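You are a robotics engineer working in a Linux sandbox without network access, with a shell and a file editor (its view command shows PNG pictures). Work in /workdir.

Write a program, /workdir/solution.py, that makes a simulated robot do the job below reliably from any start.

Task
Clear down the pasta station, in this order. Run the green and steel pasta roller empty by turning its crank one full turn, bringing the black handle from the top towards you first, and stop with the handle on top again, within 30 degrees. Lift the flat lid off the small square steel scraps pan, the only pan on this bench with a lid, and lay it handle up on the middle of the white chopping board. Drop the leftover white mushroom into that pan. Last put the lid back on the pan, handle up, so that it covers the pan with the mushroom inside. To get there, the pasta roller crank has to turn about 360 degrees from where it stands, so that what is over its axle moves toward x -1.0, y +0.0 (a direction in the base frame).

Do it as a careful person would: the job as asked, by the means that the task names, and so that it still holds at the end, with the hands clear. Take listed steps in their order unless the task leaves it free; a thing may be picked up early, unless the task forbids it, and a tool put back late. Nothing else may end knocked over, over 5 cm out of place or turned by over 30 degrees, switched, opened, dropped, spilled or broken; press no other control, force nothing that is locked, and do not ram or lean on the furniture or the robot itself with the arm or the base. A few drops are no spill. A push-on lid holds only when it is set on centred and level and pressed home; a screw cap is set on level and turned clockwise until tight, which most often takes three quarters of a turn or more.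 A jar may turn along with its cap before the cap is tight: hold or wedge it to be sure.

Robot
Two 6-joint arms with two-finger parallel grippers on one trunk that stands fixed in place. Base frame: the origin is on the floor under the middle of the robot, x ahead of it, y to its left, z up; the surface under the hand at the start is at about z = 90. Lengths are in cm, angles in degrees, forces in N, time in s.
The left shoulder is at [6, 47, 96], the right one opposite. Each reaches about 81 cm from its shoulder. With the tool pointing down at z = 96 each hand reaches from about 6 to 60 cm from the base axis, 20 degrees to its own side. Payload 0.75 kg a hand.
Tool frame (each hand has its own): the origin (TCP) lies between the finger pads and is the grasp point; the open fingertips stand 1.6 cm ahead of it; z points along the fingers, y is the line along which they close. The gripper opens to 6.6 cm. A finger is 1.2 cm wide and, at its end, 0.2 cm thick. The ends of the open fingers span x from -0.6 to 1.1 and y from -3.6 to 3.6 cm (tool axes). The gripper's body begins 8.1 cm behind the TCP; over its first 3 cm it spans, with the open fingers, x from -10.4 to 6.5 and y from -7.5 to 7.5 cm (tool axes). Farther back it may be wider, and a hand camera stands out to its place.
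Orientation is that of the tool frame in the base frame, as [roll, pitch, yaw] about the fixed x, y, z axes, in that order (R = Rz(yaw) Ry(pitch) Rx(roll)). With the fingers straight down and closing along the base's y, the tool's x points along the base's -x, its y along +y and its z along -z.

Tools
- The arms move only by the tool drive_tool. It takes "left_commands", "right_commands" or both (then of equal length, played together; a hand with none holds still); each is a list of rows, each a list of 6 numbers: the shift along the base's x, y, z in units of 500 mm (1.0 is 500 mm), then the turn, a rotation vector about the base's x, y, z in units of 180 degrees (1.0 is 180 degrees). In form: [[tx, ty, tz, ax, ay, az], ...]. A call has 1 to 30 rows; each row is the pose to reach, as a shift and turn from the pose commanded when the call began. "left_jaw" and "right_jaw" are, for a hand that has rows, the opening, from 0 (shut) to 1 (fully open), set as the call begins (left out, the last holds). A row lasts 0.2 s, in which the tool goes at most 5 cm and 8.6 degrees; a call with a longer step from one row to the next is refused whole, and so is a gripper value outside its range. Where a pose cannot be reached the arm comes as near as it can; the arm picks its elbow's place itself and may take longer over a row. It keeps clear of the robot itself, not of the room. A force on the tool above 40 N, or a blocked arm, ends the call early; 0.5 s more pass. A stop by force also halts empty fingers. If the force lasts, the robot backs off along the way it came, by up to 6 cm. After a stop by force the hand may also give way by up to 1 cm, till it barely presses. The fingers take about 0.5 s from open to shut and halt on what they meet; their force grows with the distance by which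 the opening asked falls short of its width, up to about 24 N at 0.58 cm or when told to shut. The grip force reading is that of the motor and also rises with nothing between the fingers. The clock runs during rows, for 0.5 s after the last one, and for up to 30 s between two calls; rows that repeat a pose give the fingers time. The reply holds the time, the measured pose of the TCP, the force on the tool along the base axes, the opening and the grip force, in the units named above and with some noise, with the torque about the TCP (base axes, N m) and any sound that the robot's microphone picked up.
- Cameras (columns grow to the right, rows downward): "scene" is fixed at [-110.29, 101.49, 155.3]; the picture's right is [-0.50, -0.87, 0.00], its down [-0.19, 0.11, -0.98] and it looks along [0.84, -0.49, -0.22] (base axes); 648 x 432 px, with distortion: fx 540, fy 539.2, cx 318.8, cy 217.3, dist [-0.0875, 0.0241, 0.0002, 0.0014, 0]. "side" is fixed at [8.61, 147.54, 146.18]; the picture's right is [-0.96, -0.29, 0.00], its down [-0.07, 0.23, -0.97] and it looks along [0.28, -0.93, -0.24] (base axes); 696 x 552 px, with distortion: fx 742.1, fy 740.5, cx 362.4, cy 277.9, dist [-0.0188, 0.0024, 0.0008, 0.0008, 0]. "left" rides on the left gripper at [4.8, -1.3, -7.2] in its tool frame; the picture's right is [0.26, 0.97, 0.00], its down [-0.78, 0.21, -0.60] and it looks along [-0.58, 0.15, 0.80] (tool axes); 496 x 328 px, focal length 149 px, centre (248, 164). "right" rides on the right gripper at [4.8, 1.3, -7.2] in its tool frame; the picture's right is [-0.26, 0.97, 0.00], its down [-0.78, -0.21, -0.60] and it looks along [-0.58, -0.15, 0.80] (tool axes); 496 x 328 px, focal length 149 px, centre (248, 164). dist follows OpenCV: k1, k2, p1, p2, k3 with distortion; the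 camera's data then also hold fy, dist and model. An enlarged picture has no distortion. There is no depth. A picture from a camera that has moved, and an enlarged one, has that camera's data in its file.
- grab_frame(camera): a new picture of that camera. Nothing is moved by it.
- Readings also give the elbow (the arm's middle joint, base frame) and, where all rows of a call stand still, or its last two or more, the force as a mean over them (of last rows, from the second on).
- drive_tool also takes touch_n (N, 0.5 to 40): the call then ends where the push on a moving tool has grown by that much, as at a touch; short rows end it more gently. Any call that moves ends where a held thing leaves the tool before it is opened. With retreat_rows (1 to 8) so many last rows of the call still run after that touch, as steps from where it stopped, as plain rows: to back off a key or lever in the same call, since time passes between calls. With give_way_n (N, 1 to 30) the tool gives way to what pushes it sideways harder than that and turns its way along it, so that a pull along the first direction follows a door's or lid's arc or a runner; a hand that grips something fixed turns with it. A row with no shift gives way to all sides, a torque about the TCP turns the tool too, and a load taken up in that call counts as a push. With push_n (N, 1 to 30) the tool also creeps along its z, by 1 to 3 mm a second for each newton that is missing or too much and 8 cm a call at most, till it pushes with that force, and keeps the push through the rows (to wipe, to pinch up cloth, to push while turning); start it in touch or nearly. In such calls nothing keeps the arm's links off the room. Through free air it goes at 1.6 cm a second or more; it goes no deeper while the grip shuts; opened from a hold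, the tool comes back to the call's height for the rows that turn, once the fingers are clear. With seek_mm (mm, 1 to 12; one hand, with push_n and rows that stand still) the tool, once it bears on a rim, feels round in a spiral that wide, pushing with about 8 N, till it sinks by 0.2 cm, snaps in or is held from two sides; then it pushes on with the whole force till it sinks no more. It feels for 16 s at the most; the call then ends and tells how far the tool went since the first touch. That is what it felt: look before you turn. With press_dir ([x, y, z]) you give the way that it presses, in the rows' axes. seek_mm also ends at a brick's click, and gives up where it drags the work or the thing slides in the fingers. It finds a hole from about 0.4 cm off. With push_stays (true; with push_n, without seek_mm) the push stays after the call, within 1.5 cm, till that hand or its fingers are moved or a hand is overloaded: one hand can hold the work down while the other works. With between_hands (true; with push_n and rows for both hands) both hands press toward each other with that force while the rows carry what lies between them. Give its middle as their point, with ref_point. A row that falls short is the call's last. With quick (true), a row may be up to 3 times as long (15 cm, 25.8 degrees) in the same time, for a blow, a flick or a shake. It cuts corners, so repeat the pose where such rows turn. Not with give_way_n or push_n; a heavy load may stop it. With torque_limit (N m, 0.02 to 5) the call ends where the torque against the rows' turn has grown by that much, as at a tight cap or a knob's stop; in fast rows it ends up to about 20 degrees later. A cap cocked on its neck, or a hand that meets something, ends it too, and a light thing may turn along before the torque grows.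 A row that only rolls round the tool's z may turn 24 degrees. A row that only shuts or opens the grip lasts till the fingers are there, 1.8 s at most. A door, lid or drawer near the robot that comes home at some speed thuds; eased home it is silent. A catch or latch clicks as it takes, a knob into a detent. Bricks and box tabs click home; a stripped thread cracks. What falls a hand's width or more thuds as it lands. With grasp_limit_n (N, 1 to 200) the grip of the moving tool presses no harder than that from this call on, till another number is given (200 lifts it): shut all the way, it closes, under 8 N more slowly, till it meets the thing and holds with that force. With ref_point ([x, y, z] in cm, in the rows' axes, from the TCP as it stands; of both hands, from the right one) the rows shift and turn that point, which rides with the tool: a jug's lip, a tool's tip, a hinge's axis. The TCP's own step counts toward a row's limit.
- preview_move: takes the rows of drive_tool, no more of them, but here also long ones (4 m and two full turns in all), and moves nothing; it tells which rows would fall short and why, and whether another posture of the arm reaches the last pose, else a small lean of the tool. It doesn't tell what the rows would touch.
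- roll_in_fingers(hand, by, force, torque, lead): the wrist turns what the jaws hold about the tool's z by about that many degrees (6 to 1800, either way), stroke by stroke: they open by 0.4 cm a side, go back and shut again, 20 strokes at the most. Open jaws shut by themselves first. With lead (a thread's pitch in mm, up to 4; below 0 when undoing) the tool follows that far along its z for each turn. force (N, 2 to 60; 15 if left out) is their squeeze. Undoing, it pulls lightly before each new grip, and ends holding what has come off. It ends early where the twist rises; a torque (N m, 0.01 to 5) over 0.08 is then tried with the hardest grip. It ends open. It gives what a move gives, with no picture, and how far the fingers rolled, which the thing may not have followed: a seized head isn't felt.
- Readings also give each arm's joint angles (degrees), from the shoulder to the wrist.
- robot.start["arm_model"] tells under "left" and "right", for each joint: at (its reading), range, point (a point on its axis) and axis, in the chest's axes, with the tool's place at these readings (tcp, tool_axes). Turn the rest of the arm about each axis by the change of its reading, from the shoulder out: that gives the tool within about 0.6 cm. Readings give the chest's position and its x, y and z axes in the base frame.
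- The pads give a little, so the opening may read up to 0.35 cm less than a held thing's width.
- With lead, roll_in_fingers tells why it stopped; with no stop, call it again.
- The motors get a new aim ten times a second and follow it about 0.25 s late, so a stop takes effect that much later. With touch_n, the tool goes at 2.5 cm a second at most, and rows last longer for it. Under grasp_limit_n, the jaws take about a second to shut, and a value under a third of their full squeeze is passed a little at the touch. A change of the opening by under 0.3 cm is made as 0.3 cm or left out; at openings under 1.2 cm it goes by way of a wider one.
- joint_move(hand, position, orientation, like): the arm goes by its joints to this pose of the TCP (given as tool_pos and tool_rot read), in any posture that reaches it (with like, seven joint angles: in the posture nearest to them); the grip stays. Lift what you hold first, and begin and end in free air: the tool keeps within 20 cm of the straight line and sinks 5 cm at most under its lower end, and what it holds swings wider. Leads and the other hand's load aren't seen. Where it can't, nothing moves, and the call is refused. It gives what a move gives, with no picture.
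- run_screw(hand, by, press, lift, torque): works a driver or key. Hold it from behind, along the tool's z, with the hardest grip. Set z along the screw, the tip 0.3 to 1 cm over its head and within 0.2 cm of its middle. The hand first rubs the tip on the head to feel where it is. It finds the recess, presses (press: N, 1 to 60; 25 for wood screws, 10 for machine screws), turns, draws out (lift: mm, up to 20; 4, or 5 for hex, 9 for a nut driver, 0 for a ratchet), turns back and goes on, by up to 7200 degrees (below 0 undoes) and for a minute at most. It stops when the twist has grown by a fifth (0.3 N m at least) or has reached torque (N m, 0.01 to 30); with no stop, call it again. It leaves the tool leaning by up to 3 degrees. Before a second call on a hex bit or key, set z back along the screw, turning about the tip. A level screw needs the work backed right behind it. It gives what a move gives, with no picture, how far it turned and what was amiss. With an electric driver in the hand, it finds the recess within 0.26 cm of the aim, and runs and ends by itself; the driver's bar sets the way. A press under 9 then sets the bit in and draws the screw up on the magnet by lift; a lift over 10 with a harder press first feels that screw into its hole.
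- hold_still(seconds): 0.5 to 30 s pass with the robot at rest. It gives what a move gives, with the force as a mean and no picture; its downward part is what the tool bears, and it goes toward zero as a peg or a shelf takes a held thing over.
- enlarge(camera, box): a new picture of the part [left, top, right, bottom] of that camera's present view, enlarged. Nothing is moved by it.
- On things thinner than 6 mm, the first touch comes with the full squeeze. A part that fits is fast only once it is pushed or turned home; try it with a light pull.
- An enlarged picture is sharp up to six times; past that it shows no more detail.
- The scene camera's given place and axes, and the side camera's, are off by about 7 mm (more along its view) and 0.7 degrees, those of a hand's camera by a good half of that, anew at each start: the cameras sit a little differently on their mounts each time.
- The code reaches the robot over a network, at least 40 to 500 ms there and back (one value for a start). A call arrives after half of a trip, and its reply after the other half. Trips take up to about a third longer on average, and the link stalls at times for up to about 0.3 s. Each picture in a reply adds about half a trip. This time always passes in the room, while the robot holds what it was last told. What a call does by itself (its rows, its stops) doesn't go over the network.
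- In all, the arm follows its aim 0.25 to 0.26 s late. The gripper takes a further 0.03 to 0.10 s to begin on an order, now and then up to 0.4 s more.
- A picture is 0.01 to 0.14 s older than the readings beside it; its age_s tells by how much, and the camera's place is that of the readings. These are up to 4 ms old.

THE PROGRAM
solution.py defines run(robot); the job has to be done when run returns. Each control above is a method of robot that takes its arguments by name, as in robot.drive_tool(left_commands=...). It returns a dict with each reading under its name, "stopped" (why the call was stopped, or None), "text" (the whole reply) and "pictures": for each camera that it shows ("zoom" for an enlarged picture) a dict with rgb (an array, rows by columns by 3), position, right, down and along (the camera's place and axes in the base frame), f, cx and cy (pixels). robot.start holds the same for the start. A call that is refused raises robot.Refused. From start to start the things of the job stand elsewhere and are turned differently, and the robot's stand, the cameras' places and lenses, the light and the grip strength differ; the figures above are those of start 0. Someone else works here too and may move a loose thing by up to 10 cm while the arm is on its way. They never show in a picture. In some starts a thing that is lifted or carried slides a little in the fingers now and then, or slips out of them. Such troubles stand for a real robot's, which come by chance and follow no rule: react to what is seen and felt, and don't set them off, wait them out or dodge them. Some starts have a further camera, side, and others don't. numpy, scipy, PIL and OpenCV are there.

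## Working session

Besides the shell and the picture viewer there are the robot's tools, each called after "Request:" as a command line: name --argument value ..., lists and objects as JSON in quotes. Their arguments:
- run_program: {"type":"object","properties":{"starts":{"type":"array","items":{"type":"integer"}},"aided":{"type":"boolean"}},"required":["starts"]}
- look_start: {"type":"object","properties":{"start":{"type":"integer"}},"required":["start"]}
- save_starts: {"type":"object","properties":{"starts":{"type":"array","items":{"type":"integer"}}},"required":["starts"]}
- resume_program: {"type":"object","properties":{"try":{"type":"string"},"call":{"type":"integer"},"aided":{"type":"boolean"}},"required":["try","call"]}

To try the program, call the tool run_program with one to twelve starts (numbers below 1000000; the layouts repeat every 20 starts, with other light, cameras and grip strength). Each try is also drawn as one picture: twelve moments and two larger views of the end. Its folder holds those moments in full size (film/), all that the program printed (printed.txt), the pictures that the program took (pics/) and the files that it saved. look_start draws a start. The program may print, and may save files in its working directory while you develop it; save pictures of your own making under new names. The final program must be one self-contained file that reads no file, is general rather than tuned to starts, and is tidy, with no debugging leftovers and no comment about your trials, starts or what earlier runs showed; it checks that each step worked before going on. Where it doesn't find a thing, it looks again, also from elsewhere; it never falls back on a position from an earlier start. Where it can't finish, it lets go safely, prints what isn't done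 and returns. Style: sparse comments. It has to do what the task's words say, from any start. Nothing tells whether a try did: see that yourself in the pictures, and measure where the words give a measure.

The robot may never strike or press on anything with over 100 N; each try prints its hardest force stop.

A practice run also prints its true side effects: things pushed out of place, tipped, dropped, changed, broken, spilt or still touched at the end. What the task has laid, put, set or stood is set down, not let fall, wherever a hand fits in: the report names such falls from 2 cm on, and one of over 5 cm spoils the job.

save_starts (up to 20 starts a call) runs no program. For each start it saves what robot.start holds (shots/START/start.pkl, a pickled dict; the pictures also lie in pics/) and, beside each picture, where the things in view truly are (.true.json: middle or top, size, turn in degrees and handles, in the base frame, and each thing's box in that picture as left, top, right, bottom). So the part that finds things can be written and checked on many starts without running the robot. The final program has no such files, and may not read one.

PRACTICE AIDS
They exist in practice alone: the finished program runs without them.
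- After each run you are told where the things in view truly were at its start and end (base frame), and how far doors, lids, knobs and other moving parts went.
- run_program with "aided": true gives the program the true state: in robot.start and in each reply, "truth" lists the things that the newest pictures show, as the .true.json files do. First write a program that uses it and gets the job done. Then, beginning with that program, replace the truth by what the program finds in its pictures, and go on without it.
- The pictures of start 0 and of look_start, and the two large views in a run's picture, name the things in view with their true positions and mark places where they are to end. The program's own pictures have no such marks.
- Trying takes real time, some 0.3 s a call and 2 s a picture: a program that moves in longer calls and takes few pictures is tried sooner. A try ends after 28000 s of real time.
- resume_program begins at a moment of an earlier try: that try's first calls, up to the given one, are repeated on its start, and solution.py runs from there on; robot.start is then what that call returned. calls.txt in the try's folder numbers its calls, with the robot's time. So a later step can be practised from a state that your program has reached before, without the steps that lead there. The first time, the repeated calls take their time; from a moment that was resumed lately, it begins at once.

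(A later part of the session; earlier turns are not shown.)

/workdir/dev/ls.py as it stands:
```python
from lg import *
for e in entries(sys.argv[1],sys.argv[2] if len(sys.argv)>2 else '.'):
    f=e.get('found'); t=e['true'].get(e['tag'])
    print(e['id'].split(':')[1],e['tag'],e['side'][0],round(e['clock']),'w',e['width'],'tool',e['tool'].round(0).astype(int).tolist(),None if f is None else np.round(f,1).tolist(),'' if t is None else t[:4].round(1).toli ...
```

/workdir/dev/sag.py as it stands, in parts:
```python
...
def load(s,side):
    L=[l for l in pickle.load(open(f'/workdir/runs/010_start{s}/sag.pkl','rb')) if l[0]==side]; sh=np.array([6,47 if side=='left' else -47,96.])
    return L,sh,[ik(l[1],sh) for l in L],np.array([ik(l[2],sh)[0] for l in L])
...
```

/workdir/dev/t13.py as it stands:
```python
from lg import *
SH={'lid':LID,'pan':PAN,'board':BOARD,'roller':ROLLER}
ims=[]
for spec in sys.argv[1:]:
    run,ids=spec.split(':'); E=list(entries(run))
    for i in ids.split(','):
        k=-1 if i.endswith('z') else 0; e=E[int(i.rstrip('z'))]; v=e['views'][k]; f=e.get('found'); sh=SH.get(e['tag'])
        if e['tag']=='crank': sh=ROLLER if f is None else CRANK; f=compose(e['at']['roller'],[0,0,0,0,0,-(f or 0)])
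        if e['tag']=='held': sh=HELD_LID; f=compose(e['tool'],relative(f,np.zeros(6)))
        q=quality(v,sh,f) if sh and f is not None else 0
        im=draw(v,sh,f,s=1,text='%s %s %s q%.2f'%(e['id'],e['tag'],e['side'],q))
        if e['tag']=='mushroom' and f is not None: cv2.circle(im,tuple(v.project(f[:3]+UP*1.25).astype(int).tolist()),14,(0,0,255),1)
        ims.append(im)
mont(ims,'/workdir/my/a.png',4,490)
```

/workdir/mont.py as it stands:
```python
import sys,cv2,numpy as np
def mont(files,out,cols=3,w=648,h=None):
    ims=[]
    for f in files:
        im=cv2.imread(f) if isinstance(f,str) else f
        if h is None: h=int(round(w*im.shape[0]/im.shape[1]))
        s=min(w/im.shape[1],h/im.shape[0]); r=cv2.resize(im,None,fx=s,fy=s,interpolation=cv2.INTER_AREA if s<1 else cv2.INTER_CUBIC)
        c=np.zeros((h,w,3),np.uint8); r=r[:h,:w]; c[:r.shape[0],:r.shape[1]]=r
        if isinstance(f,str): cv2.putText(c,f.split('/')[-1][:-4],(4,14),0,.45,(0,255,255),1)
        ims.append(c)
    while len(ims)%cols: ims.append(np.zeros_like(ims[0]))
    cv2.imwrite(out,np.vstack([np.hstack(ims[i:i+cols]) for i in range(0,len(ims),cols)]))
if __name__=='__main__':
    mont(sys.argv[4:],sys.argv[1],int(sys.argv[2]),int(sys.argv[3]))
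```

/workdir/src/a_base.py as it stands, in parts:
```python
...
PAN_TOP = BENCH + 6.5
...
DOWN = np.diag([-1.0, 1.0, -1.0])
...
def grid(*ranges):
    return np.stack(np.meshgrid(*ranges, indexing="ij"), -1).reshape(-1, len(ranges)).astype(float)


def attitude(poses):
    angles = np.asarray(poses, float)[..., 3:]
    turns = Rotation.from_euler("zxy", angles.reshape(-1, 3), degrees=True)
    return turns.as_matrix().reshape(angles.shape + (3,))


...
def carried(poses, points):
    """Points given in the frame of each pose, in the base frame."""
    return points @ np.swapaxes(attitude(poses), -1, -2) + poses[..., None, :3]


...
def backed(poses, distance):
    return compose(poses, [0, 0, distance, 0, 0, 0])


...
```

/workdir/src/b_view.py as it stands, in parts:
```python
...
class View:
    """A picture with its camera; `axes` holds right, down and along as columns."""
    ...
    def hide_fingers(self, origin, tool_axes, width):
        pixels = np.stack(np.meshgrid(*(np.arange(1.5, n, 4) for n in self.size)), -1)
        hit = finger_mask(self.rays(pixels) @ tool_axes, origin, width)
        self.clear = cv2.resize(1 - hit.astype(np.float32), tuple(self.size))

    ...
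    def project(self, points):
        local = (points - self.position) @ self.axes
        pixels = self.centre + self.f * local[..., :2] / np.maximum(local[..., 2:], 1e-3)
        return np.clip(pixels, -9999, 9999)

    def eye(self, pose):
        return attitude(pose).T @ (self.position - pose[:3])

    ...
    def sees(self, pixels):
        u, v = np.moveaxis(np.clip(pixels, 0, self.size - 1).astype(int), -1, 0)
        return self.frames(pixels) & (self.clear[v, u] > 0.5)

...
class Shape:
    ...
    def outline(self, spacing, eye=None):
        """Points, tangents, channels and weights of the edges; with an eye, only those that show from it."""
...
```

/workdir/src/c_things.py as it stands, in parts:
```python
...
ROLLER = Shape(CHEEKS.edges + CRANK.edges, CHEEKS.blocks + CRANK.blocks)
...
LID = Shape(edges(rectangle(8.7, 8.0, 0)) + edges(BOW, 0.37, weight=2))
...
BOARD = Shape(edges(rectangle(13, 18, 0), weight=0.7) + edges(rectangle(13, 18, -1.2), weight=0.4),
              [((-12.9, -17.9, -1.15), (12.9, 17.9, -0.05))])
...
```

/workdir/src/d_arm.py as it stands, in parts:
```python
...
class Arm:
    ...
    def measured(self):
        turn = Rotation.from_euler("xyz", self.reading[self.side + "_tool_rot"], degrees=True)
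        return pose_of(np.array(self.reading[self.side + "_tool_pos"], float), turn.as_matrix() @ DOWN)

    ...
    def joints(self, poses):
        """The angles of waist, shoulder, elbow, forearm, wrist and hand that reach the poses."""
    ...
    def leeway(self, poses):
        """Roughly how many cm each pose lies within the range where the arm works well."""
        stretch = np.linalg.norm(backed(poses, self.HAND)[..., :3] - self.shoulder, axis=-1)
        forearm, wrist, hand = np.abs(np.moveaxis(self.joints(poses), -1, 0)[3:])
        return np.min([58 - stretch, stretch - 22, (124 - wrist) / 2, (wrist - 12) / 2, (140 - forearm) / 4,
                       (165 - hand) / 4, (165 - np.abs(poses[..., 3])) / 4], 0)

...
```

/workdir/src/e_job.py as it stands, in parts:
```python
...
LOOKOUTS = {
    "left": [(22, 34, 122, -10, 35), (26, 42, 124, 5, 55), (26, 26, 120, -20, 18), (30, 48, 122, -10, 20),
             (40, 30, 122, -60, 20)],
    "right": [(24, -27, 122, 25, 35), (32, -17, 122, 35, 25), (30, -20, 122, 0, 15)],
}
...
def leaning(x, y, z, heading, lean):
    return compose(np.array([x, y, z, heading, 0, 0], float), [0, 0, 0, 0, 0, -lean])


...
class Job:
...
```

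View /workdir/my/a.png

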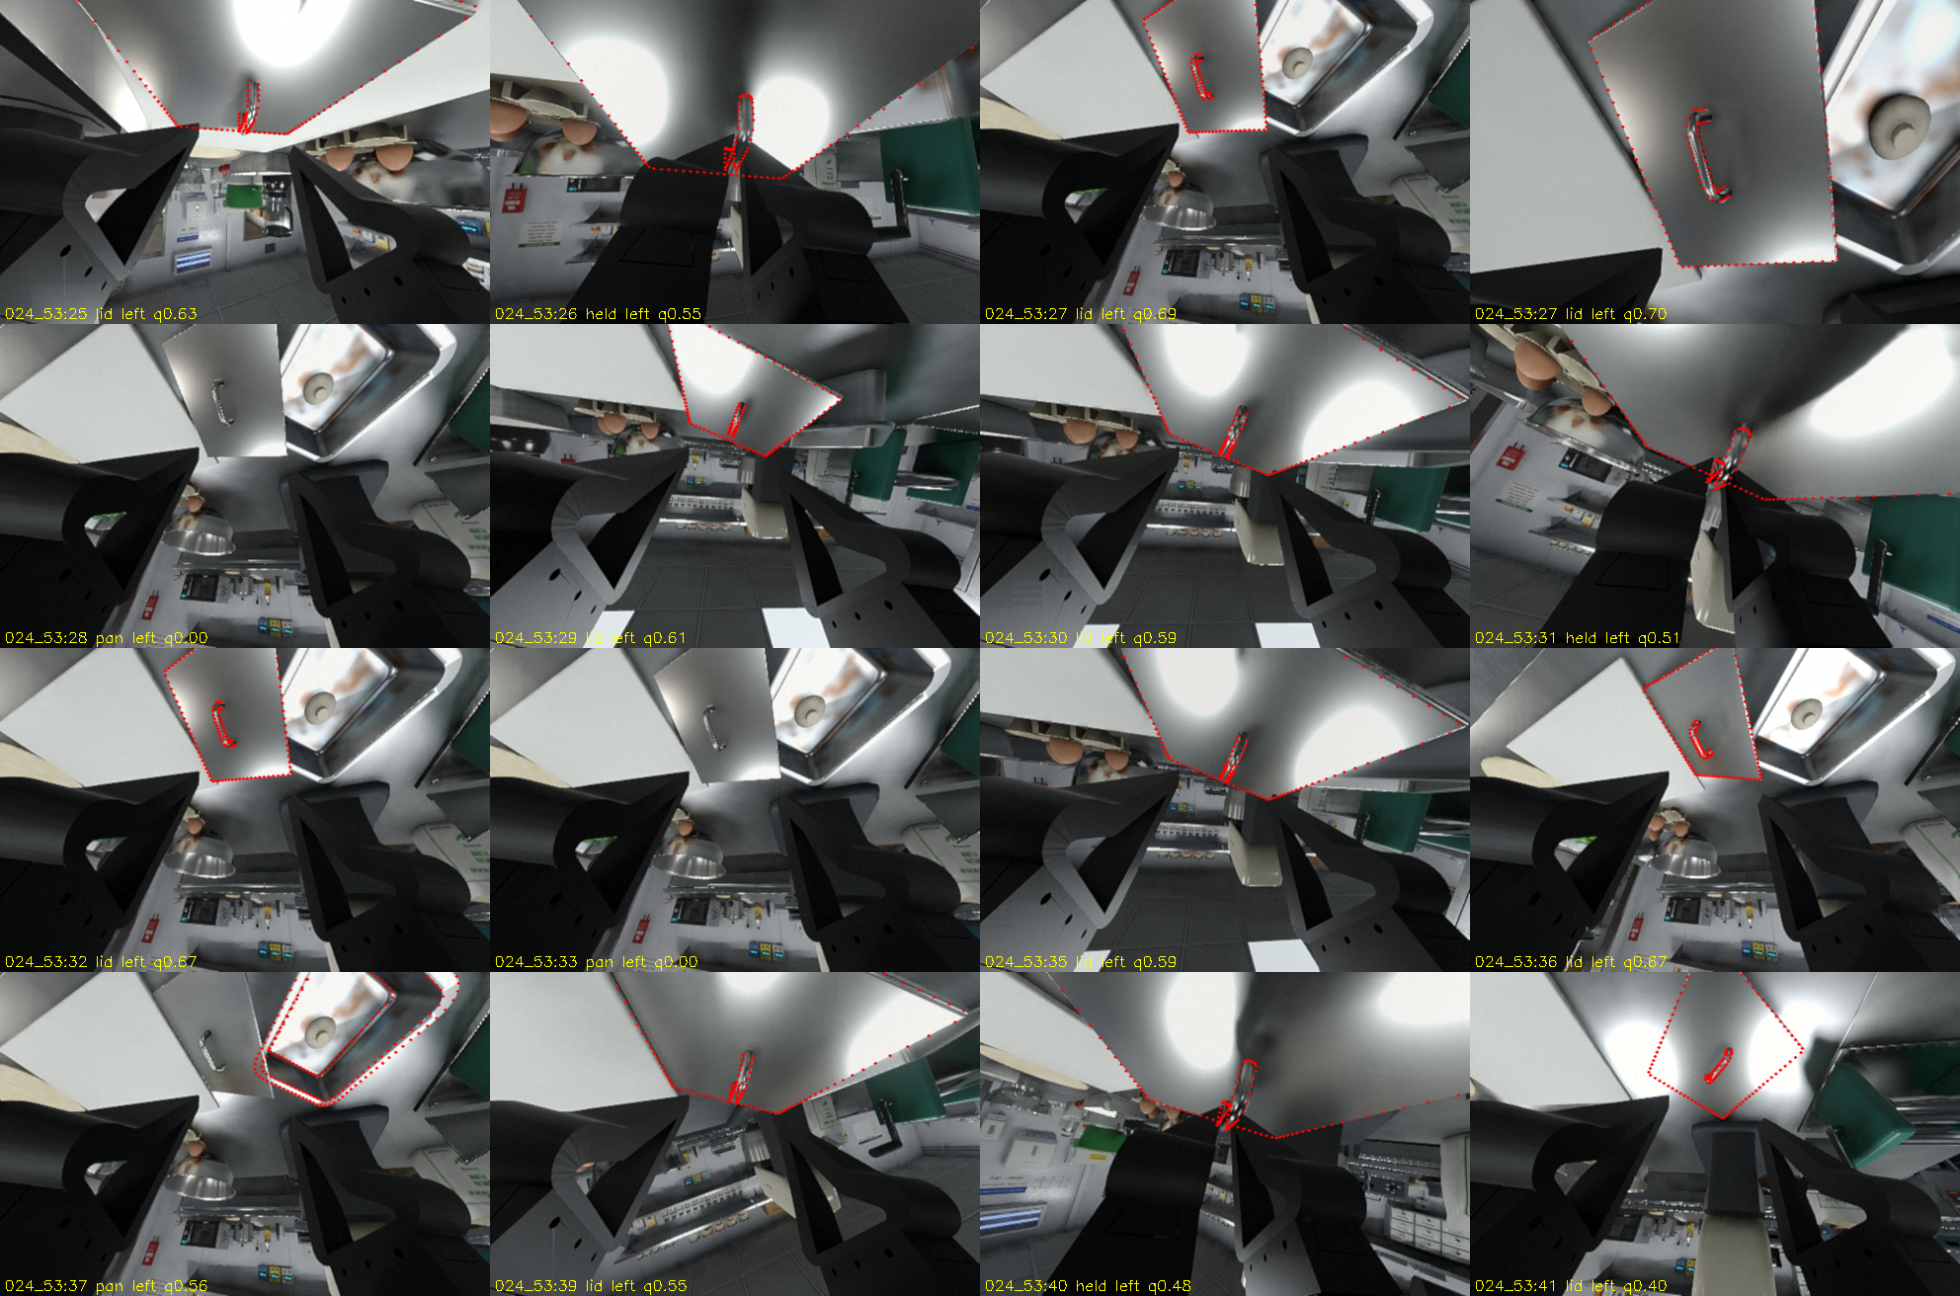

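```bash
cd /workdir/dev && cat > t16.py <<'E'
from lg import *
R=[]
for d in sorted(glob.glob('/workdir/runs/02[34]*')):
    for e in pickle.load(open(d+'/log.pkl','rb')):
        if e['tag']=='held': R.append((e['hold'][5],e['width'],e['found'][0],e['found'][2],e['found'][5]-e['hold'][5],e['found'][4]-e['hold'][4]))
R=np.array(R)
for lo,hi in((0,.6),(.6,1)):
    r=R[(R[:,1]>lo)&(R[:,1]<=hi)]; r=r[np.argsort(r[:,2])]
    print('width',lo,hi,len(r)); print(' '.join('%d:x%.1f,z%.1f>%.0f'%(-a[0],a[2],a[3],a[4]) for a in r))
E
python t16.py; python ls.py 024_start45 | sed -n 14,26p; python ls.py 024_start56 | sed -n 15,30p; python t13.py 024_start45:15,16,17,18,19,21,22 024_start56:16,17,18,19,20,21,22,23,24
```

```text
width 0 0.6 30
37:x-0.5,z2.4>-1 46:x-0.5,z2.3>-1 38:x-0.4,z2.5>-1 38:x-0.3,z2.4>-0 36:x-0.3,z2.4>-2 28:x-0.3,z2.4>-0 36:x-0.3,z2.4>-1 47:x-0.3,z2.2>-0 46:x-0.3,z2.5>20 37:x-0.2,z2.4>-1 37:x-0.2,z2.4>0 46:x-0.2,z2.3>0 28:x-0.2,z2.4>0 29:x-0.1,z2.5>0 28:x-0.1,z2.6>0 28:x-0.1,z2.7>10 54:x-0.1,z2.1>1 28:x-0.1,z2.6>5 38:x-0.1,z2.4>5 28:x-0.1,z2.3>-0 36:x-0.0,z2.4>-1 28:x0.0,z2.7>-1 28:x0.1,z2.5>1 28:x0.1,z2.5>0 27:x0.1,z2.5>-0 29:x0.1,z2.6>2 28:x0.1,z2.5>6 28:x0.2,z2.7>14 28:x0.2,z2.7>14 27:x0.2,z2.5>-0
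width 0.6 1 39
47:x-0.6,z2.4>-0 47:x-0.6,z2.5>-0 46:x-0.4,z2.5>-0 47:x-0.4,z2.5>0 55:x-0.3,z2.5>0 47:x-0.3,z2.4>1 55:x-0.2,z2.7>3 37:x-0.2,z2.6>0 46:x-0.2,z3.0>3 55:x-0.2,z2.5>0 55:x-0.2,z2.4>0 55:x-0.2,z2.3>1 55:x-0.2,z2.6>-0 55:x-0.2,z2.5>1 37:x-0.2,z2.7>1 38:x-0.2,z2.6>-0 54:x-0.2,z2.5>0 54:x-0.2,z2.4>1 55:x-0.1,z2.4>-0 55:x-0.1,z2.4>0 54:x-0.1,z2.3>1 55:x-0.1,z2.4>1 55:x-0.1,z2.3>1 55:x-0.1,z2.4>1 55:x-0.0,z2.6>1 47:x-0.0,z2.5>0 47:x-0.0,z2.5>1 55:x-0.0,z2.4>0 55:x-0.0,z2.3>1 46:x-0.0,z2.5>1 54:x-0.0,z2.7>0 55:x0.0,z2.4>0 55:x0.0,z2.5>0 46:x0.1,z2.5>1 55:x0.1,z2.3>0 55:x0.1,z2.5>1 55:x0.2,z3.0>10 55:x0.2,z2.5>1 55:x0.2,z2.4>1
13 board r 258 w 6.55 tool [24, -27, 122, 21, 14, -33] [46.4, -19.9, 91.2, -0.1, -0.0, -0.0] 
14 lid r 258 w 6.55 tool [24, -27, 122, 21, 14, -33] [47.1, -19.6, 90.8, -0.6, 0.0, -0.0] 
15 mushroom l 266 w 6.59 tool [40, 36, 103, 13, 9, -29] [46.8, 37.8, 90.0, 0.0, 0.0, 0.0] 
16 mushroom l 269 w 6.59 tool [44, 37, 95, 13, 8, -29] [46.0, 37.5, 90.0, 0.0, 0.0, 0.0] 
17 pan l 288 w 3.82 tool [48, 8, 102, 15, 0, -31] [47.8, 8.6, 96.5, 0.1, -0.0, -0.0] 
18 pan l 303 w 6.59 tool [44, 12, 111, -41, -13, -15] [47.9, 8.6, 96.5, 0.3, 0.0, -0.0] 
19 mushroom l 303 w 6.59 tool [44, 12, 111, -41, -13, -15] [51.0, 8.4, 90.0, 0.0, 0.0, 0.0] 
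20 lid r 315 w 6.55 tool [41, -17, 104, 5, -10, -28] [46.6, -20.1, 91.2, -0.3, -0.0, -0.0] 
21 lid r 321 w 6.55 tool [44, -19, 98, 5, -10, -28] None 
22 lid r 327 w 6.55 tool [24, -26, 121, 21, 13, -32] [47.3, -11.3, 91.0, -0.5, -0.0, -0.0] 
23 lid r 334 w 6.55 tool [41, -15, 104, -10, 17, -29] [46.7, -11.8, 91.2, -0.4, 0.0, -0.0] 
24 lid r 340 w 6.55 tool [44, -13, 98, -10, 17, -29] [46.7, -11.7, 91.2, 0.3, -0.0, -0.0] 
25 held r 354 w 0.51 tool [42, -15, 96, -61, -15, -29] [0.1, -0.0, 2.6, -8.6, 16.5, -27.8] 
14 lid r 289 w 6.61 tool [24, -27, 122, 21, 14, -32] [46.9, -19.6, 90.9, -1.4, -0.0, -0.0] 
15 mushroom l 299 w 6.61 tool [32, 32, 104, -28, -9, -17] [35.3, 29.4, 90.0, 0.0, 0.0, 0.0] 
16 mushroom l 303 w 6.61 tool [34, 30, 96, -28, -9, -17] [32.4, 25.1, 90.0, 0.0, 0.0, 0.0] 
17 mushroom l 308 w 6.61 tool [29, 28, 104, -43, -14, -14] [33.0, 24.3, 90.0, 0.0, 0.0, 0.0] 
18 mushroom l 316 w 6.61 tool [32, 25, 96, -43, -13, -14] [32.9, 24.2, 90.0, 0.0, 0.0, 0.0] 
19 pan l 343 w 6.59 tool [44, 12, 112, -40, -13, -16] [48.2, 8.9, 96.5, 0.5, 0.0, -0.0] 
20 mushroom l 343 w 6.59 tool [44, 12, 112, -40, -13, -16] None 
21 mushroom l 351 w 6.59 tool [22, 34, 122, -8, -5, -34] [33.3, 24.2, 90.0, 0.0, 0.0, 0.0] 
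22 mushroom l 357 w 6.59 tool [30, 27, 104, -43, -13, -15] [33.1, 24.3, 90.0, 0.0, 0.0, 0.0] 
23 mushroom l 362 w 6.59 tool [32, 25, 96, -43, -13, -15] [32.9, 24.2, 90.0, 0.0, 0.0, 0.0] 
24 pan l 378 w 4.12 tool [48, 9, 102, -45, -14, -15] [48.1, 8.8, 96.5, 0.0, 0.0, -0.0] 
25 pan l 392 w 6.61 tool [44, 13, 112, -40, -13, -16] [48.1, 8.9, 96.5, 0.5, 0.0, 0.0] 
26 mushroom l 392 w 6.61 tool [44, 13, 112, -40, -13, -16] [48.9, 8.5, 90.0, 0.0, 0.0, 0.0] 
27 lid r 406 w 6.61 tool [39, -19, 104, -1, -1, -37] [46.6, -19.9, 91.3, -1.8, -0.0, 0.0] 
28 lid r 412 w 6.61 tool [43, -20, 98, -2, -1, -37] [46.2, -19.9, 91.3, -1.0, -0.0, -0.0] 
29 held r 436 w 0.65 tool [43, -12, 96, 108, 36, 11] [-0.2, 0.0, 2.7, -0.1, -0.7, -36.4] 
```

View /workdir/my/a.png

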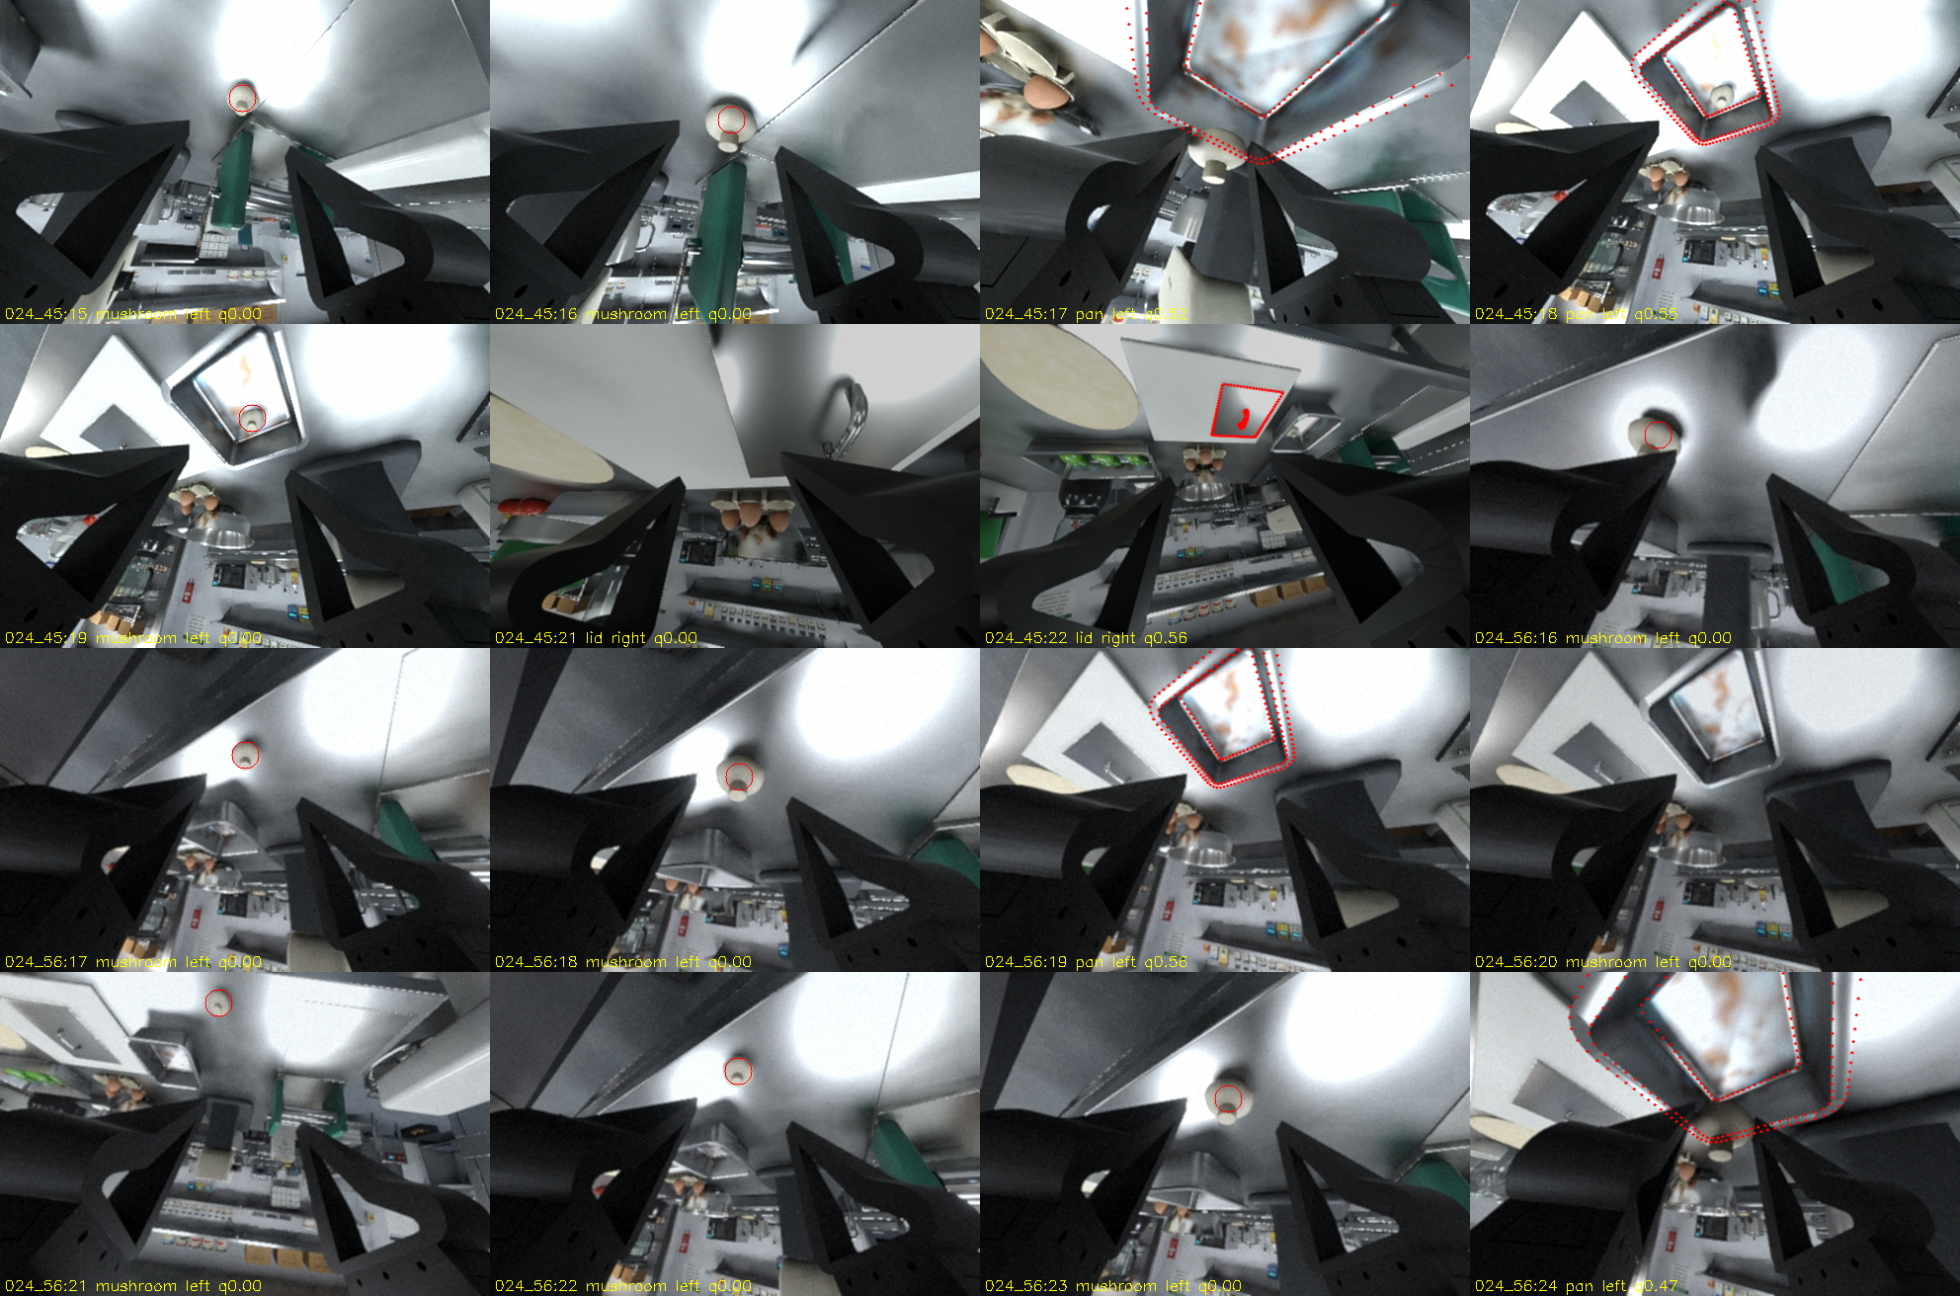

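```bash
cd /workdir/dev && python - <<'E'
import pickle,numpy as np
np.set_printoptions(suppress=True,precision=2)
for r,a,b in(('024_start45',266,294),('024_start56',308,335)):
    print(r)
    for x in pickle.load(open(f'/workdir/runs/{r}/moves.pkl','rb')):
        if a<x[1]<b: print('  ',x[0],x[1],x[2],x[3],x[4].round(1),x[5])
E
cat > t17.py <<'E'
from lg import *
class R: start=pickle.load(open('/workdir/shots/0/start.pkl','rb'))
j=Job(R)
def view_at(arm,pose):
    pic=R.start['pictures'][arm.side]; v=View(pic); read=arm.measured()
    v.hide_fingers(DOWN@arm.mount,attitude(read)@DOWN,6.6); v.clear=cv2.erode(v.clear,np.ones((9,9)))
    return v,attitude(read).T@v.axes
pans=grid([46,53,60],[2,12,21],PAN_TOP,0,0,0)
mush=grid([29,40,50,59],[16,28,43],91,0,0,0)[:,:3]
def score(arm,v,A,L):
    pose=leaning(*L); v.axes=attitude(pose)@A; v.position=carried(pose,arm.mount)[0]
    f=lambda sh,off:np.array([v.sees(v.project(carried(p+off,sh.outline(1.,v.eye(p+off))[0]))).mean() for p in pans])
    m=np.array([v.sees(v.project(p+grid([-3,3],[-3,3],0))).all() for p in mush])
    return f(ROLLER,[10.5,31.6,5,0,0,0]),f(LID,0),m,f(BOARD,[-2,-29,-5.3,0,0,0]),arm.leeway(pose)
for arm in j.arms:
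    v,A=view_at(arm,None)
    for L in LOOKOUTS[arm.side]:
        s=score(arm,v,A,L); print(arm.side,L,' '.join('%s %.2f/%.2f'%(n,x.min(),x.mean()) for n,x in zip('rlmb',s)),'lee %.0f'%s[4])
arm=j.left; v,A=view_at(arm,None); out=[]
for L in grid([20,26,32],[22,32,42,52],[122,128],range(-50,31,10),range(15,61,5)):
    if arm.leeway(leaning(*L))>3: s=score(arm,v,A,L); out.append((L,[x.mean() for x in s[:3]],[x.min() for x in s[:2]]))
for w in ([1,0,0],[0,1,1],[1,1,1],[2,1,.3]):
    print(w)
    for L,m,mn in sorted(out,key=lambda o:-np.dot(o[1],w)-np.dot(o[2],w[:2])*.5)[:5]: print('  ',L,np.array(m),np.array(mn))
E
python t17.py
```

```text
024_start45
   left 266.4 False True 12.7 [-0.08 -0.17  0.01  0.17  1.14  0.19]
   left 269.2 False True 13.6 [-0.13 -0.17 -0.   -0.06  0.87  0.28]
   left 271.6 False True 12.9 [-0.16 -0.24  0.09 -0.17  0.83  0.23]
   left 272.7 False True 12.9 [-0.13  0.01  0.05  0.    0.82  0.24]
   left 274.0 False True 12.3 [-0.41  0.12  0.31  0.36  0.85  0.47]
   left 275.1 False True 12.3 [-0.31  0.16  0.28  0.75  1.08  0.18]
   left 276.2 False True 12.3 [-0.17  0.14  0.27  0.72  1.13 -0.02]
   left 277.4 False False 12.3 [-0.17  0.14  0.37  1.07  1.34  0.01]
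   left 288.4 True True 2.6 [ 0.06 -0.2   0.17  0.02 -0.35 -0.61]
   left 293.0 False False 3.6 [ 0.31 -0.16  0.87  0.09 -0.08 -0.83]
024_start56
   left 308.1 False True 9.7 [-0.13 -0.05  0.09 -0.03  0.43 -0.02]
   left 312.0 False True 10.6 [-0.18 -0.04 -0.21  0.09  0.49  0.23]
   left 313.4 False True 10.6 [-0.13  0.01 -0.23  0.09  0.49  0.24]
   left 314.8 False True 10.6 [-0.21  0.08 -0.2   0.07  0.62  0.4 ]
   left 316.2 False True 10.6 [-0.04 -0.01  0.12  0.03  0.63  0.27]
   left 319.6 False True 10.0 [ 0.19 -0.29  0.49 -0.02  0.36 -0.05]
   left 321.0 False True 10.0 [ 0.05 -0.02  0.19  0.09  0.52 -0.19]
   left 322.6 False True 9.8 [ 0.13  0.06  0.07  0.07  0.52 -0.19]
left (22, 34, 122, -10, 35) r 0.39/0.68 l 0.30/0.77 m 0.00/0.75 b 0.51/0.73 lee 13
left (26, 42, 124, 5, 55) r 0.98/1.00 l 0.00/0.32 m 0.00/0.08 b 0.00/0.02 lee 17
left (26, 26, 120, -20, 18) r 0.07/0.32 l 0.19/0.70 m 0.00/0.92 b 0.00/0.40 lee 9
left (30, 48, 122, -10, 20) r 0.42/0.71 l 0.00/0.38 m 0.00/0.58 b 0.19/0.32 lee 10
left (40, 30, 122, -60, 20) r 0.16/0.48 l 0.54/0.90 m 0.00/0.50 b 0.19/0.51 lee 3
right (24, -27, 122, 25, 35) r 0.00/0.01 l 0.01/0.44 m 0.00/0.67 b 0.81/0.95 lee 12
right (32, -17, 122, 35, 25) r 0.00/0.03 l 0.07/0.53 m 0.00/0.42 b 0.56/0.85 lee 4
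right (30, -20, 122, 0, 15) r 0.00/0.01 l 0.05/0.46 m 0.00/0.25 b 0.72/0.80 lee 2
[1, 0, 0]
   [ 20.  22. 122.   0.  60.] [1.   0.86 0.42] [1.   0.52]
   [ 20.  22. 122.  10.  60.] [1.   0.73 0.42] [1.   0.16]
   [ 20.  22. 122.  20.  60.] [1.   0.52 0.33] [1. 0.]
   [ 20.  22. 128. -10.  55.] [1.   0.91 0.42] [1.  0.7]
   [ 20.  22. 128.   0.  55.] [1.   0.82 0.42] [1.   0.43]
[0, 1, 1]
   [ 20.  42. 122. -50.  40.] [0.51 0.98 0.92] [0.41 0.9 ]
   [ 20.  32. 128. -40.  30.] [0.57 0.97 0.92] [0.38 0.9 ]
   [ 20.  32. 128. -40.  35.] [0.66 1.   0.83] [0.47 0.99]
   [ 20.  32. 122. -40.  40.] [0.55 1.   0.83] [0.43 0.98]
   [ 20.  42. 122. -40.  45.] [0.68 0.99 0.83] [0.57 0.96]
[1, 1, 1]
   [ 20.  42. 128. -10.  40.] [0.95 1.   0.75] [0.86 1.  ]
   [ 20.  42. 128. -20.  45.] [0.97 1.   0.75] [0.8 1. ]
   [ 26.  52. 128. -30.  45.] [1.   1.   0.58] [0.97 1.  ]
   [ 20.  42. 122. -10.  45.] [0.89 1.   0.75] [0.78 1.  ]
   [ 26.  52. 128. -40.  45.] [0.97 1.   0.67] [0.78 1.  ]
[2, 1, 0.3]
   [ 26.  52. 128. -30.  45.] [1.   1.   0.58] [0.97 1.  ]
   [ 26.  52. 128. -30.  50.] [1.  1.  0.5] [1.   0.96]
   [ 20.  32. 128. -20.  50.] [1.  1.  0.5] [0.96 1.  ]
   [ 26.  52. 122. -30.  55.] [0.99 1.   0.5 ] [0.95 1.  ]
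   [ 26.  52. 128. -40.  50.] [0.99 1.   0.58] [0.89 1.  ]
```

```bash
cd /workdir/dev && python - <<'E'
s=open('t17.py').read()
s=s[:s.index('for arm in j.arms:')]+'''
arm=j.left; v,A=view_at(arm,None); out=[]
for L in grid([22,26,30],[22,32,42,52],[122,127],range(-50,21,10),range(15,61,5)):
    w=backed(leaning(*L),20)[:2]-arm.shoulder[:2]
    if arm.leeway(leaning(*L))>3 and w[0]>4.5 and np.hypot(*w)>9: s=score(arm,v,A,L); out.append((L,[x.mean() for x in s[:3]],[x.min() for x in s[:2]],w,arm.joints(leaning(*L))))
for w in ([1,0,0],[0,1,1],[1,1,1],[2,1,.3],[0,0,1]):
    print(w)
    for L,m,mn,ww,q in sorted(out,key=lambda o:-np.dot(o[1],w)-np.dot(o[2],w[:2])*.5)[:5]: print('  ',L,np.array(m),np.array(mn),ww.round(),q.round())
'''
open('t18.py','w').write(s)
E
python t18.py
```

```text
[1, 0, 0]
   [ 26.  22. 127.  10.  50.] [1.   0.67 0.42] [1.   0.12] [  5. -28.] [-80.  88. -61.  53. 107. -69.]
   [ 26.  22. 127.  20.  55.] [1.   0.3  0.25] [1. 0.] [  5. -31.] [-81.  84. -60.  60. 112. -76.]
   [ 26.  32. 127.   0.  50.] [1.   0.68 0.33] [1.  0.2] [  5. -15.] [-73. 110. -80.  48.  97. -56.]
   [ 26.  52. 127. -30.  50.] [1.  1.  0.5] [1. 1.] [ 7. 13.] [ 62. 112. -81. -55. 111.  66.]
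   [ 26.  52. 127. -20.  55.] [1.   0.81 0.25] [1.   0.62] [ 5. 11.] [ 67. 118. -87. -58. 105.  62.]
[0, 1, 1]
   [ 22.  42. 122. -50.  40.] [0.54 0.98 0.92] [0.42 0.91] [8. 5.] [ 32. 123. -91. -42. 109.  63.]
   [ 22.  42. 127. -50.  35.] [0.63 0.98 0.92] [0.44 0.9 ] [9. 4.] [ 24. 116. -74. -37. 115.  52.]
   [ 22.  22. 127.   0.  35.] [0.61 0.98 0.83] [0.25 0.9 ] [  5. -25.] [-80.  89. -55.  38. 112. -61.]
   [ 22.  22. 127. -30.  35.] [0.65 1.   0.75] [0.42 1.  ] [  6. -19.] [-73.  99. -64.  23.  97. -34.]
   [ 22.  32. 122. -50.  40.] [0.61 1.   0.75] [0.47 1.  ] [ 8. -5.] [-34. 123. -91. -10.  83.  14.]
[1, 1, 1]
   [ 26.  52. 127. -30.  45.] [0.99 1.   0.58] [0.93 1.  ] [ 8. 12.] [ 57. 111. -77. -49. 111.  63.]
   [ 26.  52. 127. -40.  50.] [0.99 1.   0.58] [0.89 1.  ] [ 8. 15.] [ 61. 108. -78. -57. 116.  72.]
   [ 26.  52. 127. -30.  50.] [1.  1.  0.5] [1. 1.] [ 7. 13.] [ 62. 112. -81. -55. 111.  66.]
   [ 26.  52. 122. -30.  50.] [0.98 1.   0.58] [0.87 1.  ] [ 7. 13.] [ 62. 117. -94. -53. 106.  73.]
   [ 26.  52. 122. -40.  55.] [0.97 1.   0.58] [0.87 1.  ] [ 7. 16.] [ 64. 112. -94. -59. 112.  83.]
[2, 1, 0.3]
   [ 26.  52. 127. -30.  50.] [1.  1.  0.5] [1. 1.] [ 7. 13.] [ 62. 112. -81. -55. 111.  66.]
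   [ 26.  52. 122. -30.  55.] [0.99 1.   0.5 ] [0.95 1.  ] [ 6. 13.] [ 66. 117. -97. -58. 106.  76.]
   [ 26.  52. 127. -30.  45.] [0.99 1.   0.58] [0.93 1.  ] [ 8. 12.] [ 57. 111. -77. -49. 111.  63.]
   [ 30.  52. 127. -30.  45.] [0.99 1.   0.5 ] [0.92 1.  ] [12. 12.] [ 46. 107. -75. -45. 103.  57.]
   [ 26.  52. 127. -40.  50.] [0.99 1.   0.58] [0.89 1.  ] [ 8. 15.] [ 61. 108. -78. -57. 116.  72.]
[0, 0, 1]
   [ 22.  32. 127. -20.  25.] [0.54 0.67 1.  ] [0.18 0.2 ] [  8. -12.] [-56. 106. -65.  15. 110. -28.]
   [ 22.  22. 122. -10.  25.] [0.34 0.74 0.92] [0.03 0.26] [  8. -24.] [-72.  94. -67.  23. 104. -54.]
   [ 22.  22. 122. -10.  30.] [0.4  0.79 0.92] [0.07 0.28] [  6. -23.] [-75.  96. -70.  28. 101. -56.]
   [ 22.  22. 122.  10.  30.] [0.7  0.77 0.92] [0.38 0.34] [  6. -27.] [-77.  90. -64.  32. 110. -74.]
   [ 22.  22. 127. -20.  25.] [0.4  0.9  0.92] [0.18 0.64] [  8. -22.] [-70.  90. -52.  20. 110. -40.]
```

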